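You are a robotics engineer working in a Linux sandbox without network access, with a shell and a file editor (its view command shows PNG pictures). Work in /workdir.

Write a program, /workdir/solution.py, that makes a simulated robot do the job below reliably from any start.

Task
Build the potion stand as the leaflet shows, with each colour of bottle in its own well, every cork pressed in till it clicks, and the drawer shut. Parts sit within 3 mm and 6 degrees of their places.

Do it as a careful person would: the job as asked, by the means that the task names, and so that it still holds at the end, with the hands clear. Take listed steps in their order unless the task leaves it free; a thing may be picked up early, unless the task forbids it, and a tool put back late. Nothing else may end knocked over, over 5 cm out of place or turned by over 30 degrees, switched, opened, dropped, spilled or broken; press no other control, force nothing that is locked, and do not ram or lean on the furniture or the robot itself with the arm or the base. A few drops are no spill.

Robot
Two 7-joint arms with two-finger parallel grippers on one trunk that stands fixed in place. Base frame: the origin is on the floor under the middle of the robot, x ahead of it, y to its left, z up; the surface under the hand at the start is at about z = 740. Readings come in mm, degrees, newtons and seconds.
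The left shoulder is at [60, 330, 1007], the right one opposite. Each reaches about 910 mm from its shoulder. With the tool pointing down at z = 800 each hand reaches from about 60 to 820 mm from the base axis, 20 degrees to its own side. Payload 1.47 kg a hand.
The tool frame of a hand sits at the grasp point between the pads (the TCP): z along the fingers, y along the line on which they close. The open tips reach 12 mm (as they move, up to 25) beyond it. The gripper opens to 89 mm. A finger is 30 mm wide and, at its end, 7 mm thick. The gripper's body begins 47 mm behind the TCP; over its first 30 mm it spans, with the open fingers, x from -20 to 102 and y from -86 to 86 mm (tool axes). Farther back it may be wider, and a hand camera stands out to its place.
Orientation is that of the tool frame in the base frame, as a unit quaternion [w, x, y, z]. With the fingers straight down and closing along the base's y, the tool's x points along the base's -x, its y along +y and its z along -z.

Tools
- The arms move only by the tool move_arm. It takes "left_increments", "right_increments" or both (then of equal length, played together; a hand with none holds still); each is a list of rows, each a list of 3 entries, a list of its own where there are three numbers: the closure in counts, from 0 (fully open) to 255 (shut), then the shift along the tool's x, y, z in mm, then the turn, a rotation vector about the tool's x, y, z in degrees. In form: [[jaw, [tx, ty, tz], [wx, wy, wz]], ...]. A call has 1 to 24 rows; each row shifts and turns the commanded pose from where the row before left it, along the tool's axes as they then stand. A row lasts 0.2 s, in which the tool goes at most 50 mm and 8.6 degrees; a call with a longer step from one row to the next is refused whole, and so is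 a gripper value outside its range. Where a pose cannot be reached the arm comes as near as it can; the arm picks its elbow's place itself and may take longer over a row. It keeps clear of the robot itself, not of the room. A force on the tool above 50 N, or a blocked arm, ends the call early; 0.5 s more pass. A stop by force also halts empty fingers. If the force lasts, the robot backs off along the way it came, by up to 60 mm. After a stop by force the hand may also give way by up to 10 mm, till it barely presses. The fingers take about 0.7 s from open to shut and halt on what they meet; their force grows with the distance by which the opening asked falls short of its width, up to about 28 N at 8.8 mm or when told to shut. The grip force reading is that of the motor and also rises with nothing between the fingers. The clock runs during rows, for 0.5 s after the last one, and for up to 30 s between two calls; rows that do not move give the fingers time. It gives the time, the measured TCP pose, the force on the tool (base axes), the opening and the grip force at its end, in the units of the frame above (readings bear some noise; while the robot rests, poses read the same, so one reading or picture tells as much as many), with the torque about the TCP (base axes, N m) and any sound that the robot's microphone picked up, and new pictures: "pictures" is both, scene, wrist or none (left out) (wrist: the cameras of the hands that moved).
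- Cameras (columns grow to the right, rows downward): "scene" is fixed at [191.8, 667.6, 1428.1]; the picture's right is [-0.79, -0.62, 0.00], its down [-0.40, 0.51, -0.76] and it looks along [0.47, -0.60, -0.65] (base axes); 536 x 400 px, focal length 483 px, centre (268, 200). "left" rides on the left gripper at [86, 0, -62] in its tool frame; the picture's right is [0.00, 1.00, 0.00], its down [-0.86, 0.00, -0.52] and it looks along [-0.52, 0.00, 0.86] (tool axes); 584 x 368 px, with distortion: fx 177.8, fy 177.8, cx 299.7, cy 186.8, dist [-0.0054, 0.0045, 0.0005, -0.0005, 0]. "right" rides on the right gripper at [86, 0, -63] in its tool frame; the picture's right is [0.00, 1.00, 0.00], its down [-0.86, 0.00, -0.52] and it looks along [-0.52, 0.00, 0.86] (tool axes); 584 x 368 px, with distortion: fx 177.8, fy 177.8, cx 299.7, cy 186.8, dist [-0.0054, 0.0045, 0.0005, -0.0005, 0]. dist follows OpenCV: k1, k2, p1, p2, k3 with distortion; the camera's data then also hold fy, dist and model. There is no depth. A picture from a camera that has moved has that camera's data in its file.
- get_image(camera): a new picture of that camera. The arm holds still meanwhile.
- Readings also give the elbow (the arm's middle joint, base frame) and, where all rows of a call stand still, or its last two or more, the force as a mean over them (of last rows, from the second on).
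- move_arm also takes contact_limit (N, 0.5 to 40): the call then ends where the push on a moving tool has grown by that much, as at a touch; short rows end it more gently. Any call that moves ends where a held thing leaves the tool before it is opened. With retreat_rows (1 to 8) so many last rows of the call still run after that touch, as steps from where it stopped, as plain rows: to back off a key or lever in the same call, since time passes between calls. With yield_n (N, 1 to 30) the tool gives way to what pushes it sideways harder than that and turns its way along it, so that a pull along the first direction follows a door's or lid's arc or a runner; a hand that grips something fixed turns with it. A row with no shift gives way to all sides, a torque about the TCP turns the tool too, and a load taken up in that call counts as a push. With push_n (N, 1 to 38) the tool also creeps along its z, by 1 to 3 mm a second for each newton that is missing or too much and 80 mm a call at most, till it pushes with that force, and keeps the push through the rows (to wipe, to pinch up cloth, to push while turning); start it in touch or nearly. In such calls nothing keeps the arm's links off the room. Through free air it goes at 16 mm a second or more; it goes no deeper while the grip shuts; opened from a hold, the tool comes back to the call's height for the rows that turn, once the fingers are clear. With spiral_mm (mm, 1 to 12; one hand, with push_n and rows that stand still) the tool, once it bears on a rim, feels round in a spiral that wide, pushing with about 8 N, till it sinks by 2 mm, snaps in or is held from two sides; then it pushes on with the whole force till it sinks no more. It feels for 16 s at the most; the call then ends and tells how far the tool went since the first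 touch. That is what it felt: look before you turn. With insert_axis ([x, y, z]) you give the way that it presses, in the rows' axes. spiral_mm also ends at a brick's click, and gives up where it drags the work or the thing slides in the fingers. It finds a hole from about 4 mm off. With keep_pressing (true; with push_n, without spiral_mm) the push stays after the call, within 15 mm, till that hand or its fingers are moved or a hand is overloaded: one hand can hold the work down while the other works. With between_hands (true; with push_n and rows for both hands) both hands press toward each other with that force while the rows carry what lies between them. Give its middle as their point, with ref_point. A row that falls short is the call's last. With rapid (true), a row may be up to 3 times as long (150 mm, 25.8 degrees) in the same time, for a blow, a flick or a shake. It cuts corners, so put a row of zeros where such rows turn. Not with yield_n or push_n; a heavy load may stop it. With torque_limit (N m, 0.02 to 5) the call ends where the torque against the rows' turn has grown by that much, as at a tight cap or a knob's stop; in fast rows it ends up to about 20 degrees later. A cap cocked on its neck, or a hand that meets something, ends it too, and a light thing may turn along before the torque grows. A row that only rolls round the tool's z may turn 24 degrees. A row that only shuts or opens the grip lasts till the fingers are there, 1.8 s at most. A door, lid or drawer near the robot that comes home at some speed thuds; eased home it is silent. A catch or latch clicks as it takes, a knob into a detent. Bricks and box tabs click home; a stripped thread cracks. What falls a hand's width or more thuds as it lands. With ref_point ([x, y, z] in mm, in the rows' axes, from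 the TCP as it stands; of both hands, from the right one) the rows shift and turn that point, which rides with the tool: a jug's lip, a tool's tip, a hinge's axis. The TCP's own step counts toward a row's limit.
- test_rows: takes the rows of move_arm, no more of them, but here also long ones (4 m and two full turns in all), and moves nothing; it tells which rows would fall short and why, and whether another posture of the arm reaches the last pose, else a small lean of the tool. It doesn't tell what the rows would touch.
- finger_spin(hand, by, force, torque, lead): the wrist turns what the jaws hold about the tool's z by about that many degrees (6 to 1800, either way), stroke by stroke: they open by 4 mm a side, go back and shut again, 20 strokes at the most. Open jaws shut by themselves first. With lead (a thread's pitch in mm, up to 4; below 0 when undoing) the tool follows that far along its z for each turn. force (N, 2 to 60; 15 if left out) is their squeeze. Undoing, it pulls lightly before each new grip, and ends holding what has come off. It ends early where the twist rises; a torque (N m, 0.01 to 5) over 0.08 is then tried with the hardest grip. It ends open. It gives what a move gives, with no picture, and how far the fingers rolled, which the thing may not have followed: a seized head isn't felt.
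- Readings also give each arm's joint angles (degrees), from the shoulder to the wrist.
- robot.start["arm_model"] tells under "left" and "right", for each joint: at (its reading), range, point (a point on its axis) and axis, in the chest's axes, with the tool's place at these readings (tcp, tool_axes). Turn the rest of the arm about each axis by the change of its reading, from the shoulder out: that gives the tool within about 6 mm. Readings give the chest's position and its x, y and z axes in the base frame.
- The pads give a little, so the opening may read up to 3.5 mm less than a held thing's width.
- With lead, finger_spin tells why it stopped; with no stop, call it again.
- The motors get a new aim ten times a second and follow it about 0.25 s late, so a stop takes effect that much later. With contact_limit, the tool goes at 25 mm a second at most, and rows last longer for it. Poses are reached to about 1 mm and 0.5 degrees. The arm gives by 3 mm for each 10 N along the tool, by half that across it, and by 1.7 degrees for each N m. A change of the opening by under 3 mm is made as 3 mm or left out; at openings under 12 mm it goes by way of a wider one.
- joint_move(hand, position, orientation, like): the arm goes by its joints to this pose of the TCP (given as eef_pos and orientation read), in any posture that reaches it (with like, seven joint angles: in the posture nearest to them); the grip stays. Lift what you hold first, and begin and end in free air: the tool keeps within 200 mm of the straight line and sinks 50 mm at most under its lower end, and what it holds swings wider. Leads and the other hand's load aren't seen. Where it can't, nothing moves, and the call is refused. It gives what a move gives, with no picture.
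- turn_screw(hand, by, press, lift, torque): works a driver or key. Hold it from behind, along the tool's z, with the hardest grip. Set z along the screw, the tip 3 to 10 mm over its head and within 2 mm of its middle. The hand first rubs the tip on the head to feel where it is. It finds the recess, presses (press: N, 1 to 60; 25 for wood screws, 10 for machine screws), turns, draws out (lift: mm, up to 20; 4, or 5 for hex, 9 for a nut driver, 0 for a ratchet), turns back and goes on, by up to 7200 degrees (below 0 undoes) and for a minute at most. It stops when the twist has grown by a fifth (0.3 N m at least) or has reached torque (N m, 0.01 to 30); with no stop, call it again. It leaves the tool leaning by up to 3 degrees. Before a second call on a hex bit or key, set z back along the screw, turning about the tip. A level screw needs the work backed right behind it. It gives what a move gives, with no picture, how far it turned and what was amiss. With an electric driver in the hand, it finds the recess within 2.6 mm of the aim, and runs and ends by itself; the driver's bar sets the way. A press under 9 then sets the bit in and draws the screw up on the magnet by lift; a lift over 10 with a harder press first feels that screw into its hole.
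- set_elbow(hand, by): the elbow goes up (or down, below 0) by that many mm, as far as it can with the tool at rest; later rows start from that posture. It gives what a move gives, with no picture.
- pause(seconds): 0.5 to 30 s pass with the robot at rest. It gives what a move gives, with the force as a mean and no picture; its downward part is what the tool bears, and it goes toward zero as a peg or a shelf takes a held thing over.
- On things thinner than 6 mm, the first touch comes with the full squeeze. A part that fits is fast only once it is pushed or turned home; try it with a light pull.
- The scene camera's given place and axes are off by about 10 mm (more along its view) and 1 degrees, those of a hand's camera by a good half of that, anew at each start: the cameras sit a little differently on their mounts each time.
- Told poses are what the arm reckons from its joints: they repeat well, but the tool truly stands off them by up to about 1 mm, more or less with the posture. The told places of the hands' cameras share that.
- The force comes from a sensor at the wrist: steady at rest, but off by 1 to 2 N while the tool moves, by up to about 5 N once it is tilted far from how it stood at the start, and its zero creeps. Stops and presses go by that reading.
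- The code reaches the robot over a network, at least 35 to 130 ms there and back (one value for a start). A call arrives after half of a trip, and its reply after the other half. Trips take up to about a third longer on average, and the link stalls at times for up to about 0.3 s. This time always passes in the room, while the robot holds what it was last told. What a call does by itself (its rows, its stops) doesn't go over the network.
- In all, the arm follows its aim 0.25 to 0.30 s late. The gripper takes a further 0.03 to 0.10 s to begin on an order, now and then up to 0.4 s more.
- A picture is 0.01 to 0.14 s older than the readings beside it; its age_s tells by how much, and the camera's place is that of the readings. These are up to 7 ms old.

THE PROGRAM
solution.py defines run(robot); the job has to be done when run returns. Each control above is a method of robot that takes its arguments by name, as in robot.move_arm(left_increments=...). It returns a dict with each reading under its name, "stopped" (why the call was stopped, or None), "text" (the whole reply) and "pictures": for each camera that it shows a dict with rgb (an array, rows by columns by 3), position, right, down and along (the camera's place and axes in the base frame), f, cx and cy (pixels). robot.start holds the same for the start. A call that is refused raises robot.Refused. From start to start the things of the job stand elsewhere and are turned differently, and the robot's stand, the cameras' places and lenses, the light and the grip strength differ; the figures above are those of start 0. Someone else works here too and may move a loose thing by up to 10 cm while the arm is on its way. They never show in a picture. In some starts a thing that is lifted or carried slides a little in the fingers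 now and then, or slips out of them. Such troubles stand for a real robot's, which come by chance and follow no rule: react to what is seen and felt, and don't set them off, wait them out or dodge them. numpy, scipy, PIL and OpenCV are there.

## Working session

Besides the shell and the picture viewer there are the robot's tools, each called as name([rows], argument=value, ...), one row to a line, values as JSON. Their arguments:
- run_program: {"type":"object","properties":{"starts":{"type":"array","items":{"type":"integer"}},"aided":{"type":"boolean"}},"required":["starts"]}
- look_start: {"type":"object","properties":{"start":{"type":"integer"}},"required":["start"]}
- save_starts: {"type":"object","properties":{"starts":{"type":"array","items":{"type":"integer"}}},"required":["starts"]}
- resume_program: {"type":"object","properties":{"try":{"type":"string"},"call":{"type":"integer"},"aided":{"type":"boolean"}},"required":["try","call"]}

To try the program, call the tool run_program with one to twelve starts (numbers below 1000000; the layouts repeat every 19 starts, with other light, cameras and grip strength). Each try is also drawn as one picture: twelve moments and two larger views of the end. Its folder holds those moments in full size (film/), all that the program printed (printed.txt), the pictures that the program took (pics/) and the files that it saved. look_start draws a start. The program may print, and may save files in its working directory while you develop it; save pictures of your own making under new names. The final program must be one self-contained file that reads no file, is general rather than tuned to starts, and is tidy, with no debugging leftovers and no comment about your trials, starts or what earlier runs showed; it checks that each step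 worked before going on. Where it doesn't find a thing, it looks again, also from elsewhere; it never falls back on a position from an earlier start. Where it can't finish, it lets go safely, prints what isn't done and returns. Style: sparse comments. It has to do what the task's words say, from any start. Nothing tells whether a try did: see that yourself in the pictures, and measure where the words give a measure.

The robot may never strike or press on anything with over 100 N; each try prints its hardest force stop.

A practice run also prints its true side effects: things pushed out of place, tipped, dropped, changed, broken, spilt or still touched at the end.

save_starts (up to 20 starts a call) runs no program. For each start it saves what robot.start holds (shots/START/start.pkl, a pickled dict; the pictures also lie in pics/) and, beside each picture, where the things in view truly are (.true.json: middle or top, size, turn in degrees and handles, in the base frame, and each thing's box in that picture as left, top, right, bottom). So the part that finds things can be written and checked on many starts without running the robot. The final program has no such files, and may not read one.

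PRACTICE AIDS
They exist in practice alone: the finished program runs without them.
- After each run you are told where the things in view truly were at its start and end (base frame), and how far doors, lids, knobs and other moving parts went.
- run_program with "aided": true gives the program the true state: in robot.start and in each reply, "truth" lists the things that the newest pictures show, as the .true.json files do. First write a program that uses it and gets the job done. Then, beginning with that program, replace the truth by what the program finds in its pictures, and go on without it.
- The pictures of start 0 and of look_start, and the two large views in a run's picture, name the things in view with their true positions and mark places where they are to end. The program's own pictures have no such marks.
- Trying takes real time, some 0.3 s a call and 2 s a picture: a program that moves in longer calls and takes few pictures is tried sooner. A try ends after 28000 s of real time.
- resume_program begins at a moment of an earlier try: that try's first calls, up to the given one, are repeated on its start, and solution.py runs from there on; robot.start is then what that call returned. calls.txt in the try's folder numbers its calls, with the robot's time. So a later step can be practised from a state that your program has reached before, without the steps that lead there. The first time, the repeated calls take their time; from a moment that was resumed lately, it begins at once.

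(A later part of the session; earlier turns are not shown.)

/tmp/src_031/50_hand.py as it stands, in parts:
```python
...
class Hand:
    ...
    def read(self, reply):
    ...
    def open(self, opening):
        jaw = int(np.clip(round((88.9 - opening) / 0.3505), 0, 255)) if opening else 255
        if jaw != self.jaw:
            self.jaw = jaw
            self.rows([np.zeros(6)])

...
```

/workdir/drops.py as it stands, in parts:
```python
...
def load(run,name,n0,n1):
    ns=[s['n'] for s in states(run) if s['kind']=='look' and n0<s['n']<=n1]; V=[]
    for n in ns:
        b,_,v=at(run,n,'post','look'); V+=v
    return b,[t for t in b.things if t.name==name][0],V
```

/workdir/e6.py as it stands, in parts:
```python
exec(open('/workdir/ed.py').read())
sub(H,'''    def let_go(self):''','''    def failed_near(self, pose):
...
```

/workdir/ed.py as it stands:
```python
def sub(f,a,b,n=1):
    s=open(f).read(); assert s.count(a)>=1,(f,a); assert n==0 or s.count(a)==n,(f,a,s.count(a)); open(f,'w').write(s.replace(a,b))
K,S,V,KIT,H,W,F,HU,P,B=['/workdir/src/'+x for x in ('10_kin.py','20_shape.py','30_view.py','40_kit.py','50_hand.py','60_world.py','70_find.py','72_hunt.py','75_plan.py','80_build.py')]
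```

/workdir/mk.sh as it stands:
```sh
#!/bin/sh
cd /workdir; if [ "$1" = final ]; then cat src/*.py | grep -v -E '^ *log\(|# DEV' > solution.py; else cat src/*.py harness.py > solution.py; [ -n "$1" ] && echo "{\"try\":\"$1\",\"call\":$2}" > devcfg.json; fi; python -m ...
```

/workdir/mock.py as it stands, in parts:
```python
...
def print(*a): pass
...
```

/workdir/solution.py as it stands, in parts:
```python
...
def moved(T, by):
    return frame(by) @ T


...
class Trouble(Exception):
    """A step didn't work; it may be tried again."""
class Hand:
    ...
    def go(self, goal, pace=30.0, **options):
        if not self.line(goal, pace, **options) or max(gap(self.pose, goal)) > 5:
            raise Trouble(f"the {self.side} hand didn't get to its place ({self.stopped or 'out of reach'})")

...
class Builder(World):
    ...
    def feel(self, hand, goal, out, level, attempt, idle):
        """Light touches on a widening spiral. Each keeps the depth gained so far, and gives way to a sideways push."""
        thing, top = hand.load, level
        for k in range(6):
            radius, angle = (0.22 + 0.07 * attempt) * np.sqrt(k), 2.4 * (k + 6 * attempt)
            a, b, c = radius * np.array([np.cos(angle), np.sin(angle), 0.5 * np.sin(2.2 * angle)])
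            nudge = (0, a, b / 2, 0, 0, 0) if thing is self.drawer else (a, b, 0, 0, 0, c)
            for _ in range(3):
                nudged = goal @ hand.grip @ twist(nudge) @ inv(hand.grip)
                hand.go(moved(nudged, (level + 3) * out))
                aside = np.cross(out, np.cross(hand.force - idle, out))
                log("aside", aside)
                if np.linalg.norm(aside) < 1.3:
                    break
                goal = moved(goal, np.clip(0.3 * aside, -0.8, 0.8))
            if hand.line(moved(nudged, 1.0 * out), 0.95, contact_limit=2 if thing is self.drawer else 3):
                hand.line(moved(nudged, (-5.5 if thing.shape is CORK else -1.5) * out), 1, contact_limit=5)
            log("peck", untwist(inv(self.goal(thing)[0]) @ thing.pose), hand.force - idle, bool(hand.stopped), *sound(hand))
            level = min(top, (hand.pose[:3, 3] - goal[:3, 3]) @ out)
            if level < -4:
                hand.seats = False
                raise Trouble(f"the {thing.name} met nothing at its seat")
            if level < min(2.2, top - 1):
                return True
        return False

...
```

```bash
cd /workdir; sed -n 270,436p src/80_build.py; cat src/50_hand.py
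```

```text
                   if best[0] > 2.1 and not hand.failed_near(T)
                   and not (afresh and gap(T @ hand.camera, hand.pose @ hand.camera)[0] < 70)]
        for least, T in sorted(options, key=lambda o: o[0]):
            q = self.reachable(hand, T, 20, obstacles) if least < best[0] - 0.1 else None
            if q is not None and least + hand.chain.strain(q)[0] / 3 < best[0] and self.route(hand, T, q):
                best = least + hand.chain.strain(q)[0] / 3, T, q
        log("watch", best[0], best[2])
        if best[1] is not None:
            hand.failures.append(best[1])
            self.travel(hand, *best[1:], may_park=False)
            hand.failures.pop()

    # -------------------------------------------------------------- planning

    def engagement(self, thing):
        """How far the hand carries a part into its seat."""
        return np.linalg.norm(self.goal(thing)[1]) - 12 - 3.5 * (thing.shape is CORK)

    def around_seat(self, thing, ignore=()):
        return self.obstacles([thing, *ignore, *thing.hosts[:thing.shape is CORK]])

    def plan(self, thing, start=None, ignore=()):
        start = thing.pose if start is None else start
        holds = product(self.hands, [grip for grip in GRIPS[thing.shape] if grip.seats])
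        return Transfer(holds, thing.shape, start, *self.goal(thing), self.obstacles([thing, *ignore]),
                        self.around_seat(thing, ignore))

    def free_places(self, thing):
        """Yields the poses in which a part can be set down on the mat, place by place; the handiest first."""
        porch = box((-150, 75), span(0, 95), (0, 50), self.base.pose)
        solids = joined(self.solids([thing]), porch)
        radius = np.ptp(corners(thing.shape.boxes), axis=0).max() / 2
        P = carry(self.board.pose, patch((-170, 60), span(0, 320), 20))
        room = point_gaps(P + 3 * UP, solids).min(1) - radius
        ways = [np.linalg.norm(P - p, axis=1) for p in (carry(self.base.pose, (-120, 0, 0)), thing.pose[:3, 3])]
        rests = resting(thing)[:1 + (thing.shape is BOTTLE)]
        if thing.shape is CORK and thing.pose[2, 2] < -0.7:
            rests = [shift(z=13.5) @ spin("y", 125)]
        for rest in rests:
            turns, taken = [spin("z", a) @ rest for a in range(0, 360, 45)], []
            for p in P[np.argsort(ways[0] + ways[1] / 2 - 6 * np.minimum(room, 35))]:
                if len(taken) < 6 and all(np.linalg.norm(p - other) > 70 for other in taken):
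                    poses = [moved(T, p + 0.5 * UP) for T in turns]
                    poses = [T for T in poses if box_gap(placed(thing.shape.boxes, T), solids) > 5]
                    if poses:
                        taken.append(p)
                        yield poses[:1] if thing.shape is BOTTLE and rest[2, 2] > 0.9 else poses

    def detour(self, thing):
        """A transfer to a place from which the part can be seated; None if there is none."""
        obstacles = self.obstacles([thing])
        holds = list(dict.fromkeys((s.hand, s.grip) for s in islice(self.picks(thing, obstacles), 40)))
        for poses in self.free_places(thing) if holds else ():
            options = []
            for pose in poses:
                there = Transfer(holds, thing.shape, thing.pose, pose, 30 * UP, obstacles, obstacles)
                if there.pick:
                    options.append((there.cost + min(20, self.plan(thing, pose).cost), there))
            if options:
                return min(options, key=lambda o: o[0])[1]
        return None

    def takers(self, giver, hold, thing):
        """The grips by which the other hand can take a part out of this hold, each with its cost of seating it."""
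        taker, seat, options = self.other(giver), (*self.goal(thing), self.around_seat(thing)), []
        for grip, twin in product(GRIPS[thing.shape], alike(thing.shape, np.eye(4))):
            turned = Grip(twin @ grip.pose @ shift(z=tip_reach(grip.width)), grip.width, grip.cost, grip.seats)
            if box_gap(turned.swept(taker, 12), hold.swept(giver, 9)) > 5:
                puts = stances(taker, grip, thing.shape, *seat, (9, 4)) if grip.seats else []
                options.append((min(best_stance(puts, 1)[0], 12 + grip.cost + 3 * grip.seats), turned))
        return sorted(options, key=lambda o: o[0])

    def picks(self, thing, obstacles):
        """Yields the stances in which a hand can take a loose part, the best first."""
        more = ASKEW[thing.shape] if thing.shape in ROUND and abs(thing.pose[2, 2]) < 0.7 else []
        options = [s for hand, grip in product(self.hands, GRIPS[thing.shape] + more)
                   for s in pick_ups(hand, grip, thing.shape, thing.pose, obstacles)[:3]]
        return (s for s in sorted(options, key=lambda s: s.cost) if s.q is not None)

    def relay(self, thing):
        """The best way to pick a part up for handing it over, or None. The tips may touch what it lies on."""
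        costs = [(2 * s.cost + s.strain / 2 + cost, s)
                 for s in islice(self.picks(thing, placed(self.obstacles([thing]), shift(z=-1.6))), 12)
                 for cost, _ in self.takers(s.hand, s.grip, thing)[:1]]
        return min(costs, key=lambda c: c[0], default=(0, None))[1]

    def shut_in(self):
        """Bottles and corks near the stand that no hand could take once it is built."""
        built = joined(*[placed(t.shape.boxes, self.base.pose @ t.seat) for t in self.parts if t.shape is not CORK])
        return [t for t in self.loose() if t.shape in ROUND and gap(t.pose, self.base.pose)[0] < 170
                and not any(self.picks(t, joined(self.obstacles(self.loose()), grown(built, 5))))]

    def in_the_way(self, thing):
        """Loose parts that lie on the way to a part's seat."""
        goal, way = self.goal(thing)
        path = joined(*[placed(thing.shape.boxes, moved(goal, way * t)) for t in (0, 0.5, 1)])
        return [t for t in self.loose() if t is not thing and box_gap(t.boxes(), path) < 4]

    # -------------------------------------------------------------- handling

    def approach(self, stance, pose, q):
        self.stance = stance
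        self.make_room(stance.hand, stance.q)
        self.travel(stance.hand, pose, q)

    def pick(self, thing, stance):
        hand, believed = stance.hand, thing.pose
        log("pick", thing.name, tell(stance))
        hand.open(stance.opening)
        self.approach(stance, stance.off, stance.q[1])
        self.confirm(thing, self.look(hand))
        self.grasp(thing, stance, thing.pose @ inv(believed), stance.obstacles)
        hand.go(moved(hand.aimed, stance.way), 6)

    def grasp(self, thing, stance, correction, obstacles):
        hand, grip, goal = stance.hand, stance.grip, correction @ stance.pose
        if box_gap(placed(hand.boxes(stance.opening, grip.width), goal), obstacles) < -0.5:
            raise Trouble(f"the {thing.name} lies otherwise than was thought")
        hand.go(goal @ shift(z=-32))
        if not hand.line(goal, contact_limit=6) and gap(hand.pose, goal)[0] > 4:
            hand.line(goal @ shift(z=-45))
            self.lose(thing)
            raise Trouble(f"the fingers met something at the {thing.name}")
        hand.open(0)
        log("closed", hand.opening, grip.width, untwist(inv(goal) @ hand.pose), hand.force, *sound(hand))
        if not max(grip.width - 4, 0.3 * grip.width) < hand.opening < grip.width + 2.5:
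            hand.open(stance.opening + 4)
            hand.line(goal @ shift(z=-45))
            self.lose(thing)
            raise Trouble(f"the fingers missed the {thing.name}")
        slip = untwist(inv(correction @ stance.at @ grip.pose) @ hand.pose) * (1, 0, 1, 0, 1, 0)
        thing.pose = hand.pose @ inv(grip.pose @ twist(slip))
        hand.take(thing, grip.seats)

    def hand_over(self, giver):
        """Passes the held part to the other hand; says whether there was a way."""
        thing, taker, hold = giver.load, self.other(giver), self.held_grip(giver)
        pairs = (meeting(giver, hold, taker, grip, self.board.pose[2, 3], self.obstacles([thing]))
                 for _, grip in self.takers(giver, hold, thing)[:5])
        give, take = next((pair for pair in pairs if pair), (None, None))
        if give is None:
            return False
        log("hand over", tell(give), tell(take), take.grip.seats)
        self.approach(give, give.pose, give.q[0])
        self.stance = take
        taker.open(take.opening)
        self.travel(taker, take.off, take.q[1], may_park=False)
        fit = self.fit_part([self.look(h) for h in self.hands], thing, self.solids([thing]))
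        log("held", fit.support, untwist(inv(thing.pose) @ fit.pose))
        if fit.support > 0.42:
            thing.pose, giver.grip = fit.pose, inv(giver.pose) @ fit.pose
        self.grasp(thing, take, thing.pose @ inv(take.at), giver.solid())
        self.release(give)
        return True

    @staticmethod
    def release(stance):
        hand = stance.hand
        hand.let_go()
        hand.open(max(stance.opening, hand.opening + 4))
        hand.go(hand.aimed @ shift(z=-45), 10)

    def set_down(self, stance):
        hand, thing = stance.hand, stance.hand.load
        log("set down", tell(stance), stance.at[:3, 3])
        goal = moved(stance.at @ inv(hand.grip), stance.rise * UP)
        self.approach(stance, moved(goal, stance.way), stance.q[2])


# ---------------------------------------------------------------- the hands

class Trouble(Exception):
    """A step didn't work; it may be tried again."""


class Hand:
    def __init__(self, robot, side):
        self.robot, self.side, self.chain = robot, side, Chain(robot.start, side)
        self.mount = Unknown([7, 7, 7, 0.7, 0.7, 0.7])
        self.jaw, self.load, self.grip, self.width, self.seats = 0, None, None, 0.0, True
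        self.white, self.failures, self.clicks = None, [], 0
        self.read(robot.start)
        self.aimed, self.picture = self.pose, robot.start["pictures"][side]
        self.camera = inv(self.pose) @ camera_pose(self.picture)
        x, y, z = self.chain.points[0]
        self.body = joined(box(span(x, 72), span(y, 72), (0, z + 70)), drum(150, (0, z + 150), shift(x, -y)),
                           box((-300, 30), span(0, 80), (0, z + 800)))

    def read(self, reply):
        w, x, y, z = reply[self.side + "_orientation"]
        self.pose = frame(reply[self.side + "_eef_pos"], Rotation.from_quat([x, y, z, w]).as_matrix())
        self.q = np.array(reply[self.side + "_joint angles"], float)
        self.force = np.array(reply[self.side + "_wrist_force"], float)
        self.opening = reply[self.side + "_opening"]
        self.stopped = reply["stopped"]
        self.clicks += any(line.startswith("heard") and ("snap" in line or "click" in line)
                           for line in reply["text"].splitlines())
        self.text = reply["text"]  # DEV
        if self.load:
            self.load.pose = self.pose @ self.grip
            if self.opening < max(self.width - 4.5, 0.3 * self.width):
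                self.slipped()

    def slipped(self):
        """The fingers have given: when they come to rest, they tell if they still hold the part."""
        thing = self.let_go()
        self.call("pause", seconds=1)
        self.aimed, thing.lost = self.pose, self.opening < 0.9
        if thing.lost:
            raise Trouble(f"the {thing.name} slipped out of the {self.side} hand")
        self.take(thing, False)
        raise Trouble(f"the {thing.name} turned in the {self.side} hand")

    def call(self, tool, **arguments):
        try:
            self.read(getattr(self.robot, tool)(**arguments))
        except self.robot.Refused as refusal:
            raise Trouble(f"{tool} was refused: {refusal}") from None

    def take(self, thing, seats):
        self.load, self.grip, self.width, self.seats = thing, inv(self.pose) @ thing.pose, self.opening, seats

    def failed_near(self, pose):
        return sum(max(gap(pose, T)) < 25 for T in self.failures)

    def let_go(self):
        thing, self.load = self.load, None
        return thing

    def lower(self):
        """Lets the held part go where it first touches something below."""
        self.line(moved(self.aimed, -400 * UP), 4, contact_limit=3)
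        self.let_go()
        self.open(self.opening + 10)
        self.line(self.aimed @ shift(z=-45), 10)

    def snapshot(self):
        self.picture = self.robot.get_image(camera=self.side)["pictures"][self.side]
        return self.picture

    def rows(self, steps, **options):
        rows = [[self.jaw, s[:3].tolist(), s[3:].tolist()] for s in steps]
        self.call("move_arm", **{self.side + "_increments": rows}, **options)

    def line(self, goal, pace=30.0, **options):
        """Straight to a pose; False if something stopped the hand."""
        start = self.aimed
        distance, angle = gap(start, goal)
        n = int(max(distance / pace, angle / 7)) + 1
        poses = [blend(start, goal, i / n) for i in range(n + 1)]
        steps = [untwist(inv(a) @ b) for a, b in zip(poses, poses[1:])]
        for i in range(0, n, 24):
            self.aimed = poses[min(n, i + 24)]
            self.rows(steps[i:i + 24], **options)
            if self.stopped:
                way = goal[:3, 3] - start[:3, 3]
                self.aimed = blend(start, goal, (self.pose[:3, 3] - start[:3, 3]) @ way / (way @ way + 1e-9))
                break
        self.aimed = blend(self.aimed, self.pose, 1 if max(gap(self.aimed, self.pose)) > 4 else 0.2)
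        return not self.stopped

    def go(self, goal, pace=30.0, **options):
        if not self.line(goal, pace, **options) or max(gap(self.pose, goal)) > 5:
            raise Trouble(f"the {self.side} hand didn't get to its place ({self.stopped or 'out of reach'})")

    def swing(self, goal, q, halvings=2):
        """By the joints; where the arm finds no way, by halves, and the shortest of them straight."""
        x, y, z, w = Rotation.from_matrix(goal[:3, :3]).as_quat().tolist()
        try:
            self.read(self.robot.joint_move(hand=self.side, position=goal[:3, 3].tolist(), orientation=[w, x, y, z],
                                            like=q.tolist()))
        except self.robot.Refused:
            log("REFUSED", self.side, halvings, self.q, q)
            if halvings and np.abs(q - self.q).max() > 12:
                middle = (self.q + q) / 2
                self.swing(self.chain.forward(middle)[0][0], middle, halvings - 1)
                self.swing(goal, q, halvings - 1)
            else:
                self.go(goal)
            return
        self.aimed = self.pose if self.stopped else goal
        if self.stopped:
            raise Trouble(f"the {self.side} arm was stopped on its way ({self.stopped})")

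    def press(self, way, most):
        """Pushes ever harder along a way, giving to the sides, till a step after a click; then draws back."""
        R, sunk, idle, clicks = self.aimed[:3, :3], np.zeros(3), self.force, self.clicks
        push, aside = 0.0, np.zeros(3)
        for _ in range(20):
            clicked = self.clicks > clicks
            step = way * np.clip((most - push) / 2, 0.6, 3.5) + np.clip(0.2 * aside, -1, 1)
            self.rows([np.r_[step @ R, 0, 0, 0]])
            push, sunk = (idle - self.force) @ way, sunk + step
            aside = self.force - idle + push * way
            log("press", self.pose[:3, 3] - self.aimed[:3, 3], self.force, self.clicks - clicks)
            if clicked or self.stopped or push > most - 0.5:
                break
        if not self.stopped:
            self.rows([np.r_[-sunk @ R / 8, 0, 0, 0]] * 8)
        self.aimed = self.pose

    def pinches(self, boxes):
        """Whether both pads bear on these solids, give or take a little to either side."""
        pad = patch(span(0, 14), (tip_reach(self.width) - 40, tip_reach(self.width) - 1), 2)[:, (0, 2, 1)]
        return any(all(point_gaps(carry(self.pose, pad + (0, y, 0)), boxes).min() < 0
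                       for y in span(aside, max(0.0, self.width / 2 - 1.8))) for aside in (0, -1.5, 1.5))

    def open(self, opening):
        jaw = int(np.clip(round((88.9 - opening) / 0.3505), 0, 255)) if opening else 255
        if jaw != self.jaw:
            self.jaw = jaw
            self.rows([np.zeros(6)])

    def boxes(self, opening=None, narrowest=None):
        return joined(finger_boxes(self.opening if opening is None else opening, narrowest), grown(WRIST, 3))

    def loaded(self, *poses):
        """The hand with its load; at the given poses also with the load slid down in the fingers."""
        holds = [self.grip] + [inv(T) @ shift(z=-25) @ T @ self.grip for T in poses] if self.load else []
        return joined(self.boxes(), *[placed(self.load.shape.boxes, hold) for hold in holds])

    def links(self, q):
        """Centres and radii of balls that cover the arm, for rows of joint angles."""
        _, P, axes = self.chain.forward(q)
        balls = [(P[:, 0] + (P[:, 2] - P[:, 0]) * t, 75) for t in (0.4, 0.7, 1)]
        balls += [(P[:, 3] + (P[:, 4] - P[:, 3]) * t, 85 - 25 * t) for t in np.linspace(0, 1, 6)]
        balls += [(P[:, 4] + axes[:, 5] * k, 55) for k in (-45, 45)]
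        return np.stack([c for c, _ in balls], 1), np.array([r for _, r in balls])

    def solid(self, q=None):
        """The whole arm as boxes in the base frame."""
        centres, radii = self.links(self.q if q is None else q)
        balls = [box(*[span(v, 0.8 * r) for v in c]) for c, r in zip(centres[0], radii)]
        return joined(placed(self.boxes(), self.pose if q is None else self.chain.forward(q)[0][0]), *balls)

    def own_blockers(self, pose):
        return placed(joined(grown(finger_boxes(self.opening), 1.2), PALM), pose)
```

```bash
cd /workdir; grep -n "BOARD\|LEAF" src/*.py | head -20; sed -n 1,40p src/40_kit.py; ls runs/033_start70 runs/033_start70/pics | head -30; cat runs/033_start70/pics/$(ls runs/033_start70/pics | grep json | sed -n 12p); ls *.py | tr '\n' ' '
```

```text
src/40_kit.py:104:BOARD, BASE, SIDE, SIGN = make_board(), make_base(), make_side(), make_sign()
src/60_world.py:31:        self.board = Thing("board", BOARD)
src/70_find.py:53:    for _, seed in sweep(views, BOARD, seeds, 40, 8, most=300)[:6]:
src/70_find.py:54:        fit = Fit(BOARD, seed, [8, 8, 4, 0.2, 0.2, 2])


# ---------------------------------------------------------------- the kit and the gripper, in mm
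# Each part's frame is upright as in the finished stand: x to the back, y to the left.

XZ = frame(R=[[1, 0, 0], [0, 0, -1], [0, 1, 0]])
YZ = frame(R=[[0, 0, 1], [1, 0, 0], [0, 1, 0]])
HOLE = (0, 1, 1)
TABLE_HEIGHT = 740.0
MAT_THICKNESS = 6.0
MAT_SPAN = (-200, 320), (-360, 360)
BASE_THICKNESS = 13.6


def span(middle, half):
    return middle - half, middle + half


def make_board():
    """The mat with the leaflet and the holders; the origin is on the mat, under the base's place."""
    leaflet = shift(122.2, 0, 5.3) @ spin("y", 30)
    s = Shape(box((0, 4), span(0, 210), (-3, 296), leaflet), box((122, 300), span(0, 210), (0, 4)))
    s.rim(rectangle((-198.6, 318.5), span(0, 358.7)), 0)
    s.rim(rectangle(span(0, 210), (0, 294))[::-1], 0, -1, T=leaflet @ YZ)
    for y in (-135, 135):
        s.prism(rectangle(span(30, 56.2), span(y, 9.2)), (0, 19.5))
        s.boxes = joined(s.boxes, box(span(30, 56.2), span(y, 9.2), (0, 19.5)))
    for x, y in ((-145, 80), (-145, 140), (-152, 245), (-145, 300), (-90, 290)):
        s.rim(rectangle(span(x, 11), span(y, 11)), 6, 1, HOLE)
        s.rim(rectangle(span(x, 5), span(y, 5))[::-1], 6, 1, HOLE)
        walls = [box((5, 11), span(0, 11), (0, 6), shift(x, y) @ spin("z", a)) for a in range(0, 360, 90)]
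        s.boxes = joined(s.boxes, *walls)
    for k in (-1, 1):
        rails = [box(span(x, 25), span(45 * k - 260, 5), (0, 13)) for x in (-145, -70)]
        s.boxes = joined(s.boxes, *rails, box(span(80, 8), span(36 * k - 255, 7), (0, 10)))
    return s


def make_base():
    s = Shape(box(span(0, 60), span(0, 85), (-BASE_THICKNESS, 0)), box((-3.5, 1), span(0, 50), (0, 8)))
runs/033_start70:
calls.txt
film
film.png
log.pkl
pics
printed.txt
solution.py
states.pkl
trace.txt

runs/033_start70/pics:
000_left.json
000_left.png
000_right.json
000_right.png
000_scene.json
000_scene.png
002_left.json
002_left.png
004_left.json
004_left.png
006_left.json
006_left.png
009_right.json
009_right.png
011_right.json
011_right.png
013_right.json
013_right.png
{"position": [279.3, -76.5, 971.7], "right": [-0.1192, 0.9929, 0.0035], "down": [0.9122, 0.1082, 0.3952], "along": [0.3919, 0.0503, -0.9186], "f": 177.8, "cx": 299.7, "cy": 186.8, "fy": 177.8, "dist": [-0.0054, 0.0045, 0.0005, -0.0005, 0], "model": "radial", "age_s": 0.021}ba.py calls.py d.py dev.py drops.py e1.py e2.py e3.py e4.py e5.py e6.py ed.py f1.py f2.py f3.py f4.py f5.py harness.py hook_off.py kitp.py lib0.py m2.py m3.py mock.py mont.py off.py raw.py show.py solution.py t1.py t10.py t11.py t12.py t13.py t14.py t15.py t16.py t17.py t18.py t19.py t2.py t20.py t21.py t22.py t23.py t24.py t25.py t26.py t27.py t3.py t30.py t31.py t32.py t33.py t34.py t35.py t36.py t4.py t40.py t41.py t42.py t43.py t44.py t45.py t46.py t47.py t5.py t50.py t51.py t52.py t53.py t54.py t55.py t56.py t57.py t58.py t6.py t60.py t61.py t62.py t63.py t64.py t65.py t66.py t67.py t68.py t69.py t7.py t70.py t71.py t72.py t73.py t74.py t75.py t76.py t77.py t78.py t79.py t8.py t80.py t81.py t9.py unused.py x0.py 
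```

```bash
cd /workdir; cat > t82.py <<'E'
import glob,re,json,numpy as np,cv2
from scipy.spatial.transform import Rotation as R
seen={}
for d in sorted(glob.glob('runs/0[23][0-9]_*'),reverse=True):
    s=int(d.split('start')[1]); L=s%19
    if L in seen: continue
    try: t=open(d+'/trace.txt').read()
    except: continue
    m=re.search(r'stock \[.*?\] \[([-\d\. e+]+)\]',t)
    if not m: continue
    p=np.array(m.group(1).split(),float)
    a=np.radians(30); up=np.array([np.sin(a),0,np.cos(a)]); o=p+(122.2,0,5.3)
    W,H=420,294
    u,v=np.meshgrid(np.arange(W),np.arange(H))
    P=o+(210-u[...,None])*np.array([0,1,0])+(H-v[...,None])*up
    best=None
    for j in sorted(glob.glob(d+'/pics/*_left.json')+glob.glob(d+'/pics/*_right.json'))[:30]:
        c=json.load(open(j)); 
        if 'position' not in c: continue
        Q=(P-c['position'])@np.array([c['right'],c['down'],c['along']]).T
        x=Q[...,0]/Q[...,2]*c['f']+c['cx']; y=Q[...,1]/Q[...,2]*c['f']+c['cy']
        ok=(Q[...,2]>20)&(x>0)&(x<584)&(y>0)&(y<368)&~((y>200)&(abs(x-300)<170))
        area=np.abs(np.gradient(x,axis=1)*np.gradient(y,axis=0)-np.gradient(x,axis=0)*np.gradient(y,axis=1))
        sc=(np.minimum(area,.6)*ok)[140:].sum()
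        if best is None or sc>best[0]: best=(sc,j,x,y)
    im=cv2.remap(cv2.imread(best[1].replace('.json','.png')),best[2].astype('f4'),best[3].astype('f4'),cv2.INTER_CUBIC)
    cv2.putText(im,f'L{L} s{s}',(5,20),0,.7,(0,0,255),2); seen[L]=im
ims=[seen[k] for k in sorted(seen)]; print(sorted(seen))
while len(ims)%4: ims.append(ims[0]*0)
cv2.imwrite('v/m.png',np.vstack([np.hstack(ims[i:i+4]) for i in range(0,len(ims),4)]))
E
python t82.py
```

```text
[0, 1, 2, 3, 4, 5, 6, 7, 8, 9, 10, 11, 12, 13, 14, 15, 16, 17, 18]
```

View /workdir/v/m.png

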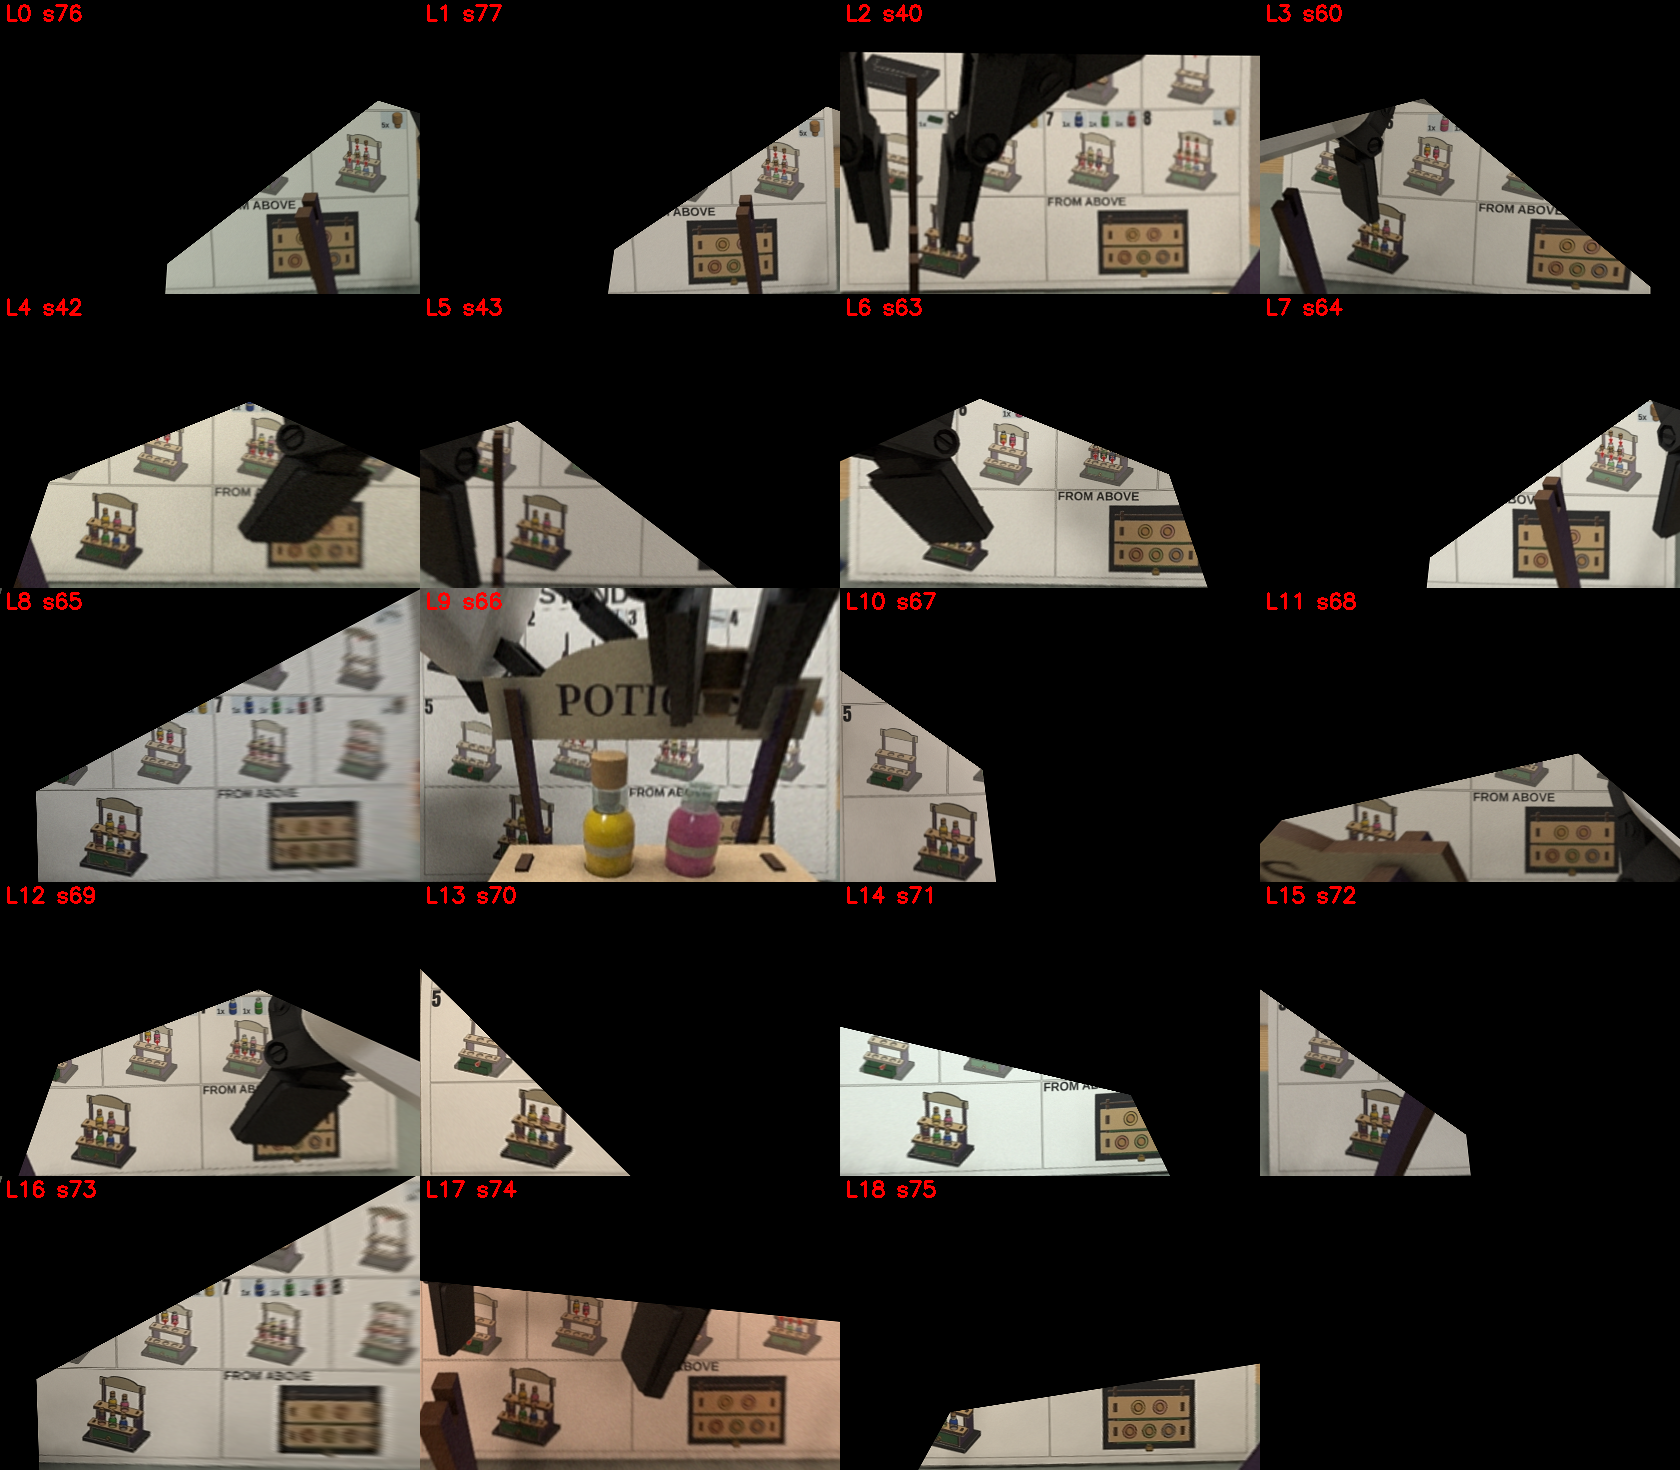

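```bash
cd /workdir; python - <<'E'
exec(open('/workdir/ed.py').read())
sub(B,'''                hand.seats = False
                raise Trouble(f"the {thing.name} met nothing at its seat")''','''                hand.seats = False
                hand.go(moved(goal, (top + 4) * out), 5)
                raise Trouble(f"the {thing.name} met nothing at its seat")''')
E
./mk.sh final; awk 'length>120' solution.py; python unused.py; wc -l solution.py; grep -n "log(\|DEV\|open(\"\|open('\|pickle\|truth\|_tb" solution.py; python -c "import ast;ast.parse(open('solution.py').read())"; python -m pyflakes solution.py 2>&1 | head; cp solution.py /tmp/final_034.py; rm -rf /tmp/src_034; cp -r src /tmp/src_034; sed -n 1,30p solution.py; grep -n "#" solution.py
```

```text
undefined set()
2266 solution.py
1144:    light = np.log((np.maximum(rgb, 0) + 6) / (white + 6))
1194:                odd = np.linalg.norm(np.log((top + 6) / (plain + 6.0)), axis=2)
python3.13: No module named pyflakes
from contextlib import suppress
from functools import cache, cached_property
from itertools import islice, product

import cv2
import numpy as np
from scipy.spatial.transform import Rotation


# ---------------------------------------------------------------- frames

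UP = np.array([0.0, 0.0, 1.0])


def turn(axis, degrees):
    v = np.eye(3)["xyz".index(axis)] if isinstance(axis, str) else np.asarray(axis, float)
    return Rotation.from_rotvec(v * np.radians(degrees)).as_matrix()


def frame(p=(0, 0, 0), R=None):
    T = np.eye(4)
    T[:3, 3] = p
    if R is not None:
        T[:3, :3] = R
    return T


def shift(x=0.0, y=0.0, z=0.0):
    return frame((x, y, z))

10:# ---------------------------------------------------------------- frames
79:# ---------------------------------------------------------------- arm kinematics
151:# ---------------------------------------------------------------- solids
288:# ---------------------------------------------------------------- pictures
420:# ---------------------------------------------------------------- fitting shapes to pictures
516:# ---------------------------------------------------------------- the kit and the gripper, in mm
517:# Each part's frame is upright as in the finished stand: x to the back, y to the left.
660:# ---------------------------------------------------------------- the hands
827:# ---------------------------------------------------------------- the work place, and moving about in it
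1082:# ---------------------------------------------------------------- finding things
1391:# ---------------------------------------------------------------- choosing grips
1582:# ---------------------------------------------------------------- the job
1696:    # -------------------------------------------------------------- looking
1854:    # -------------------------------------------------------------- planning
1940:    # -------------------------------------------------------------- handling
2121:    # -------------------------------------------------------------- the steps
```

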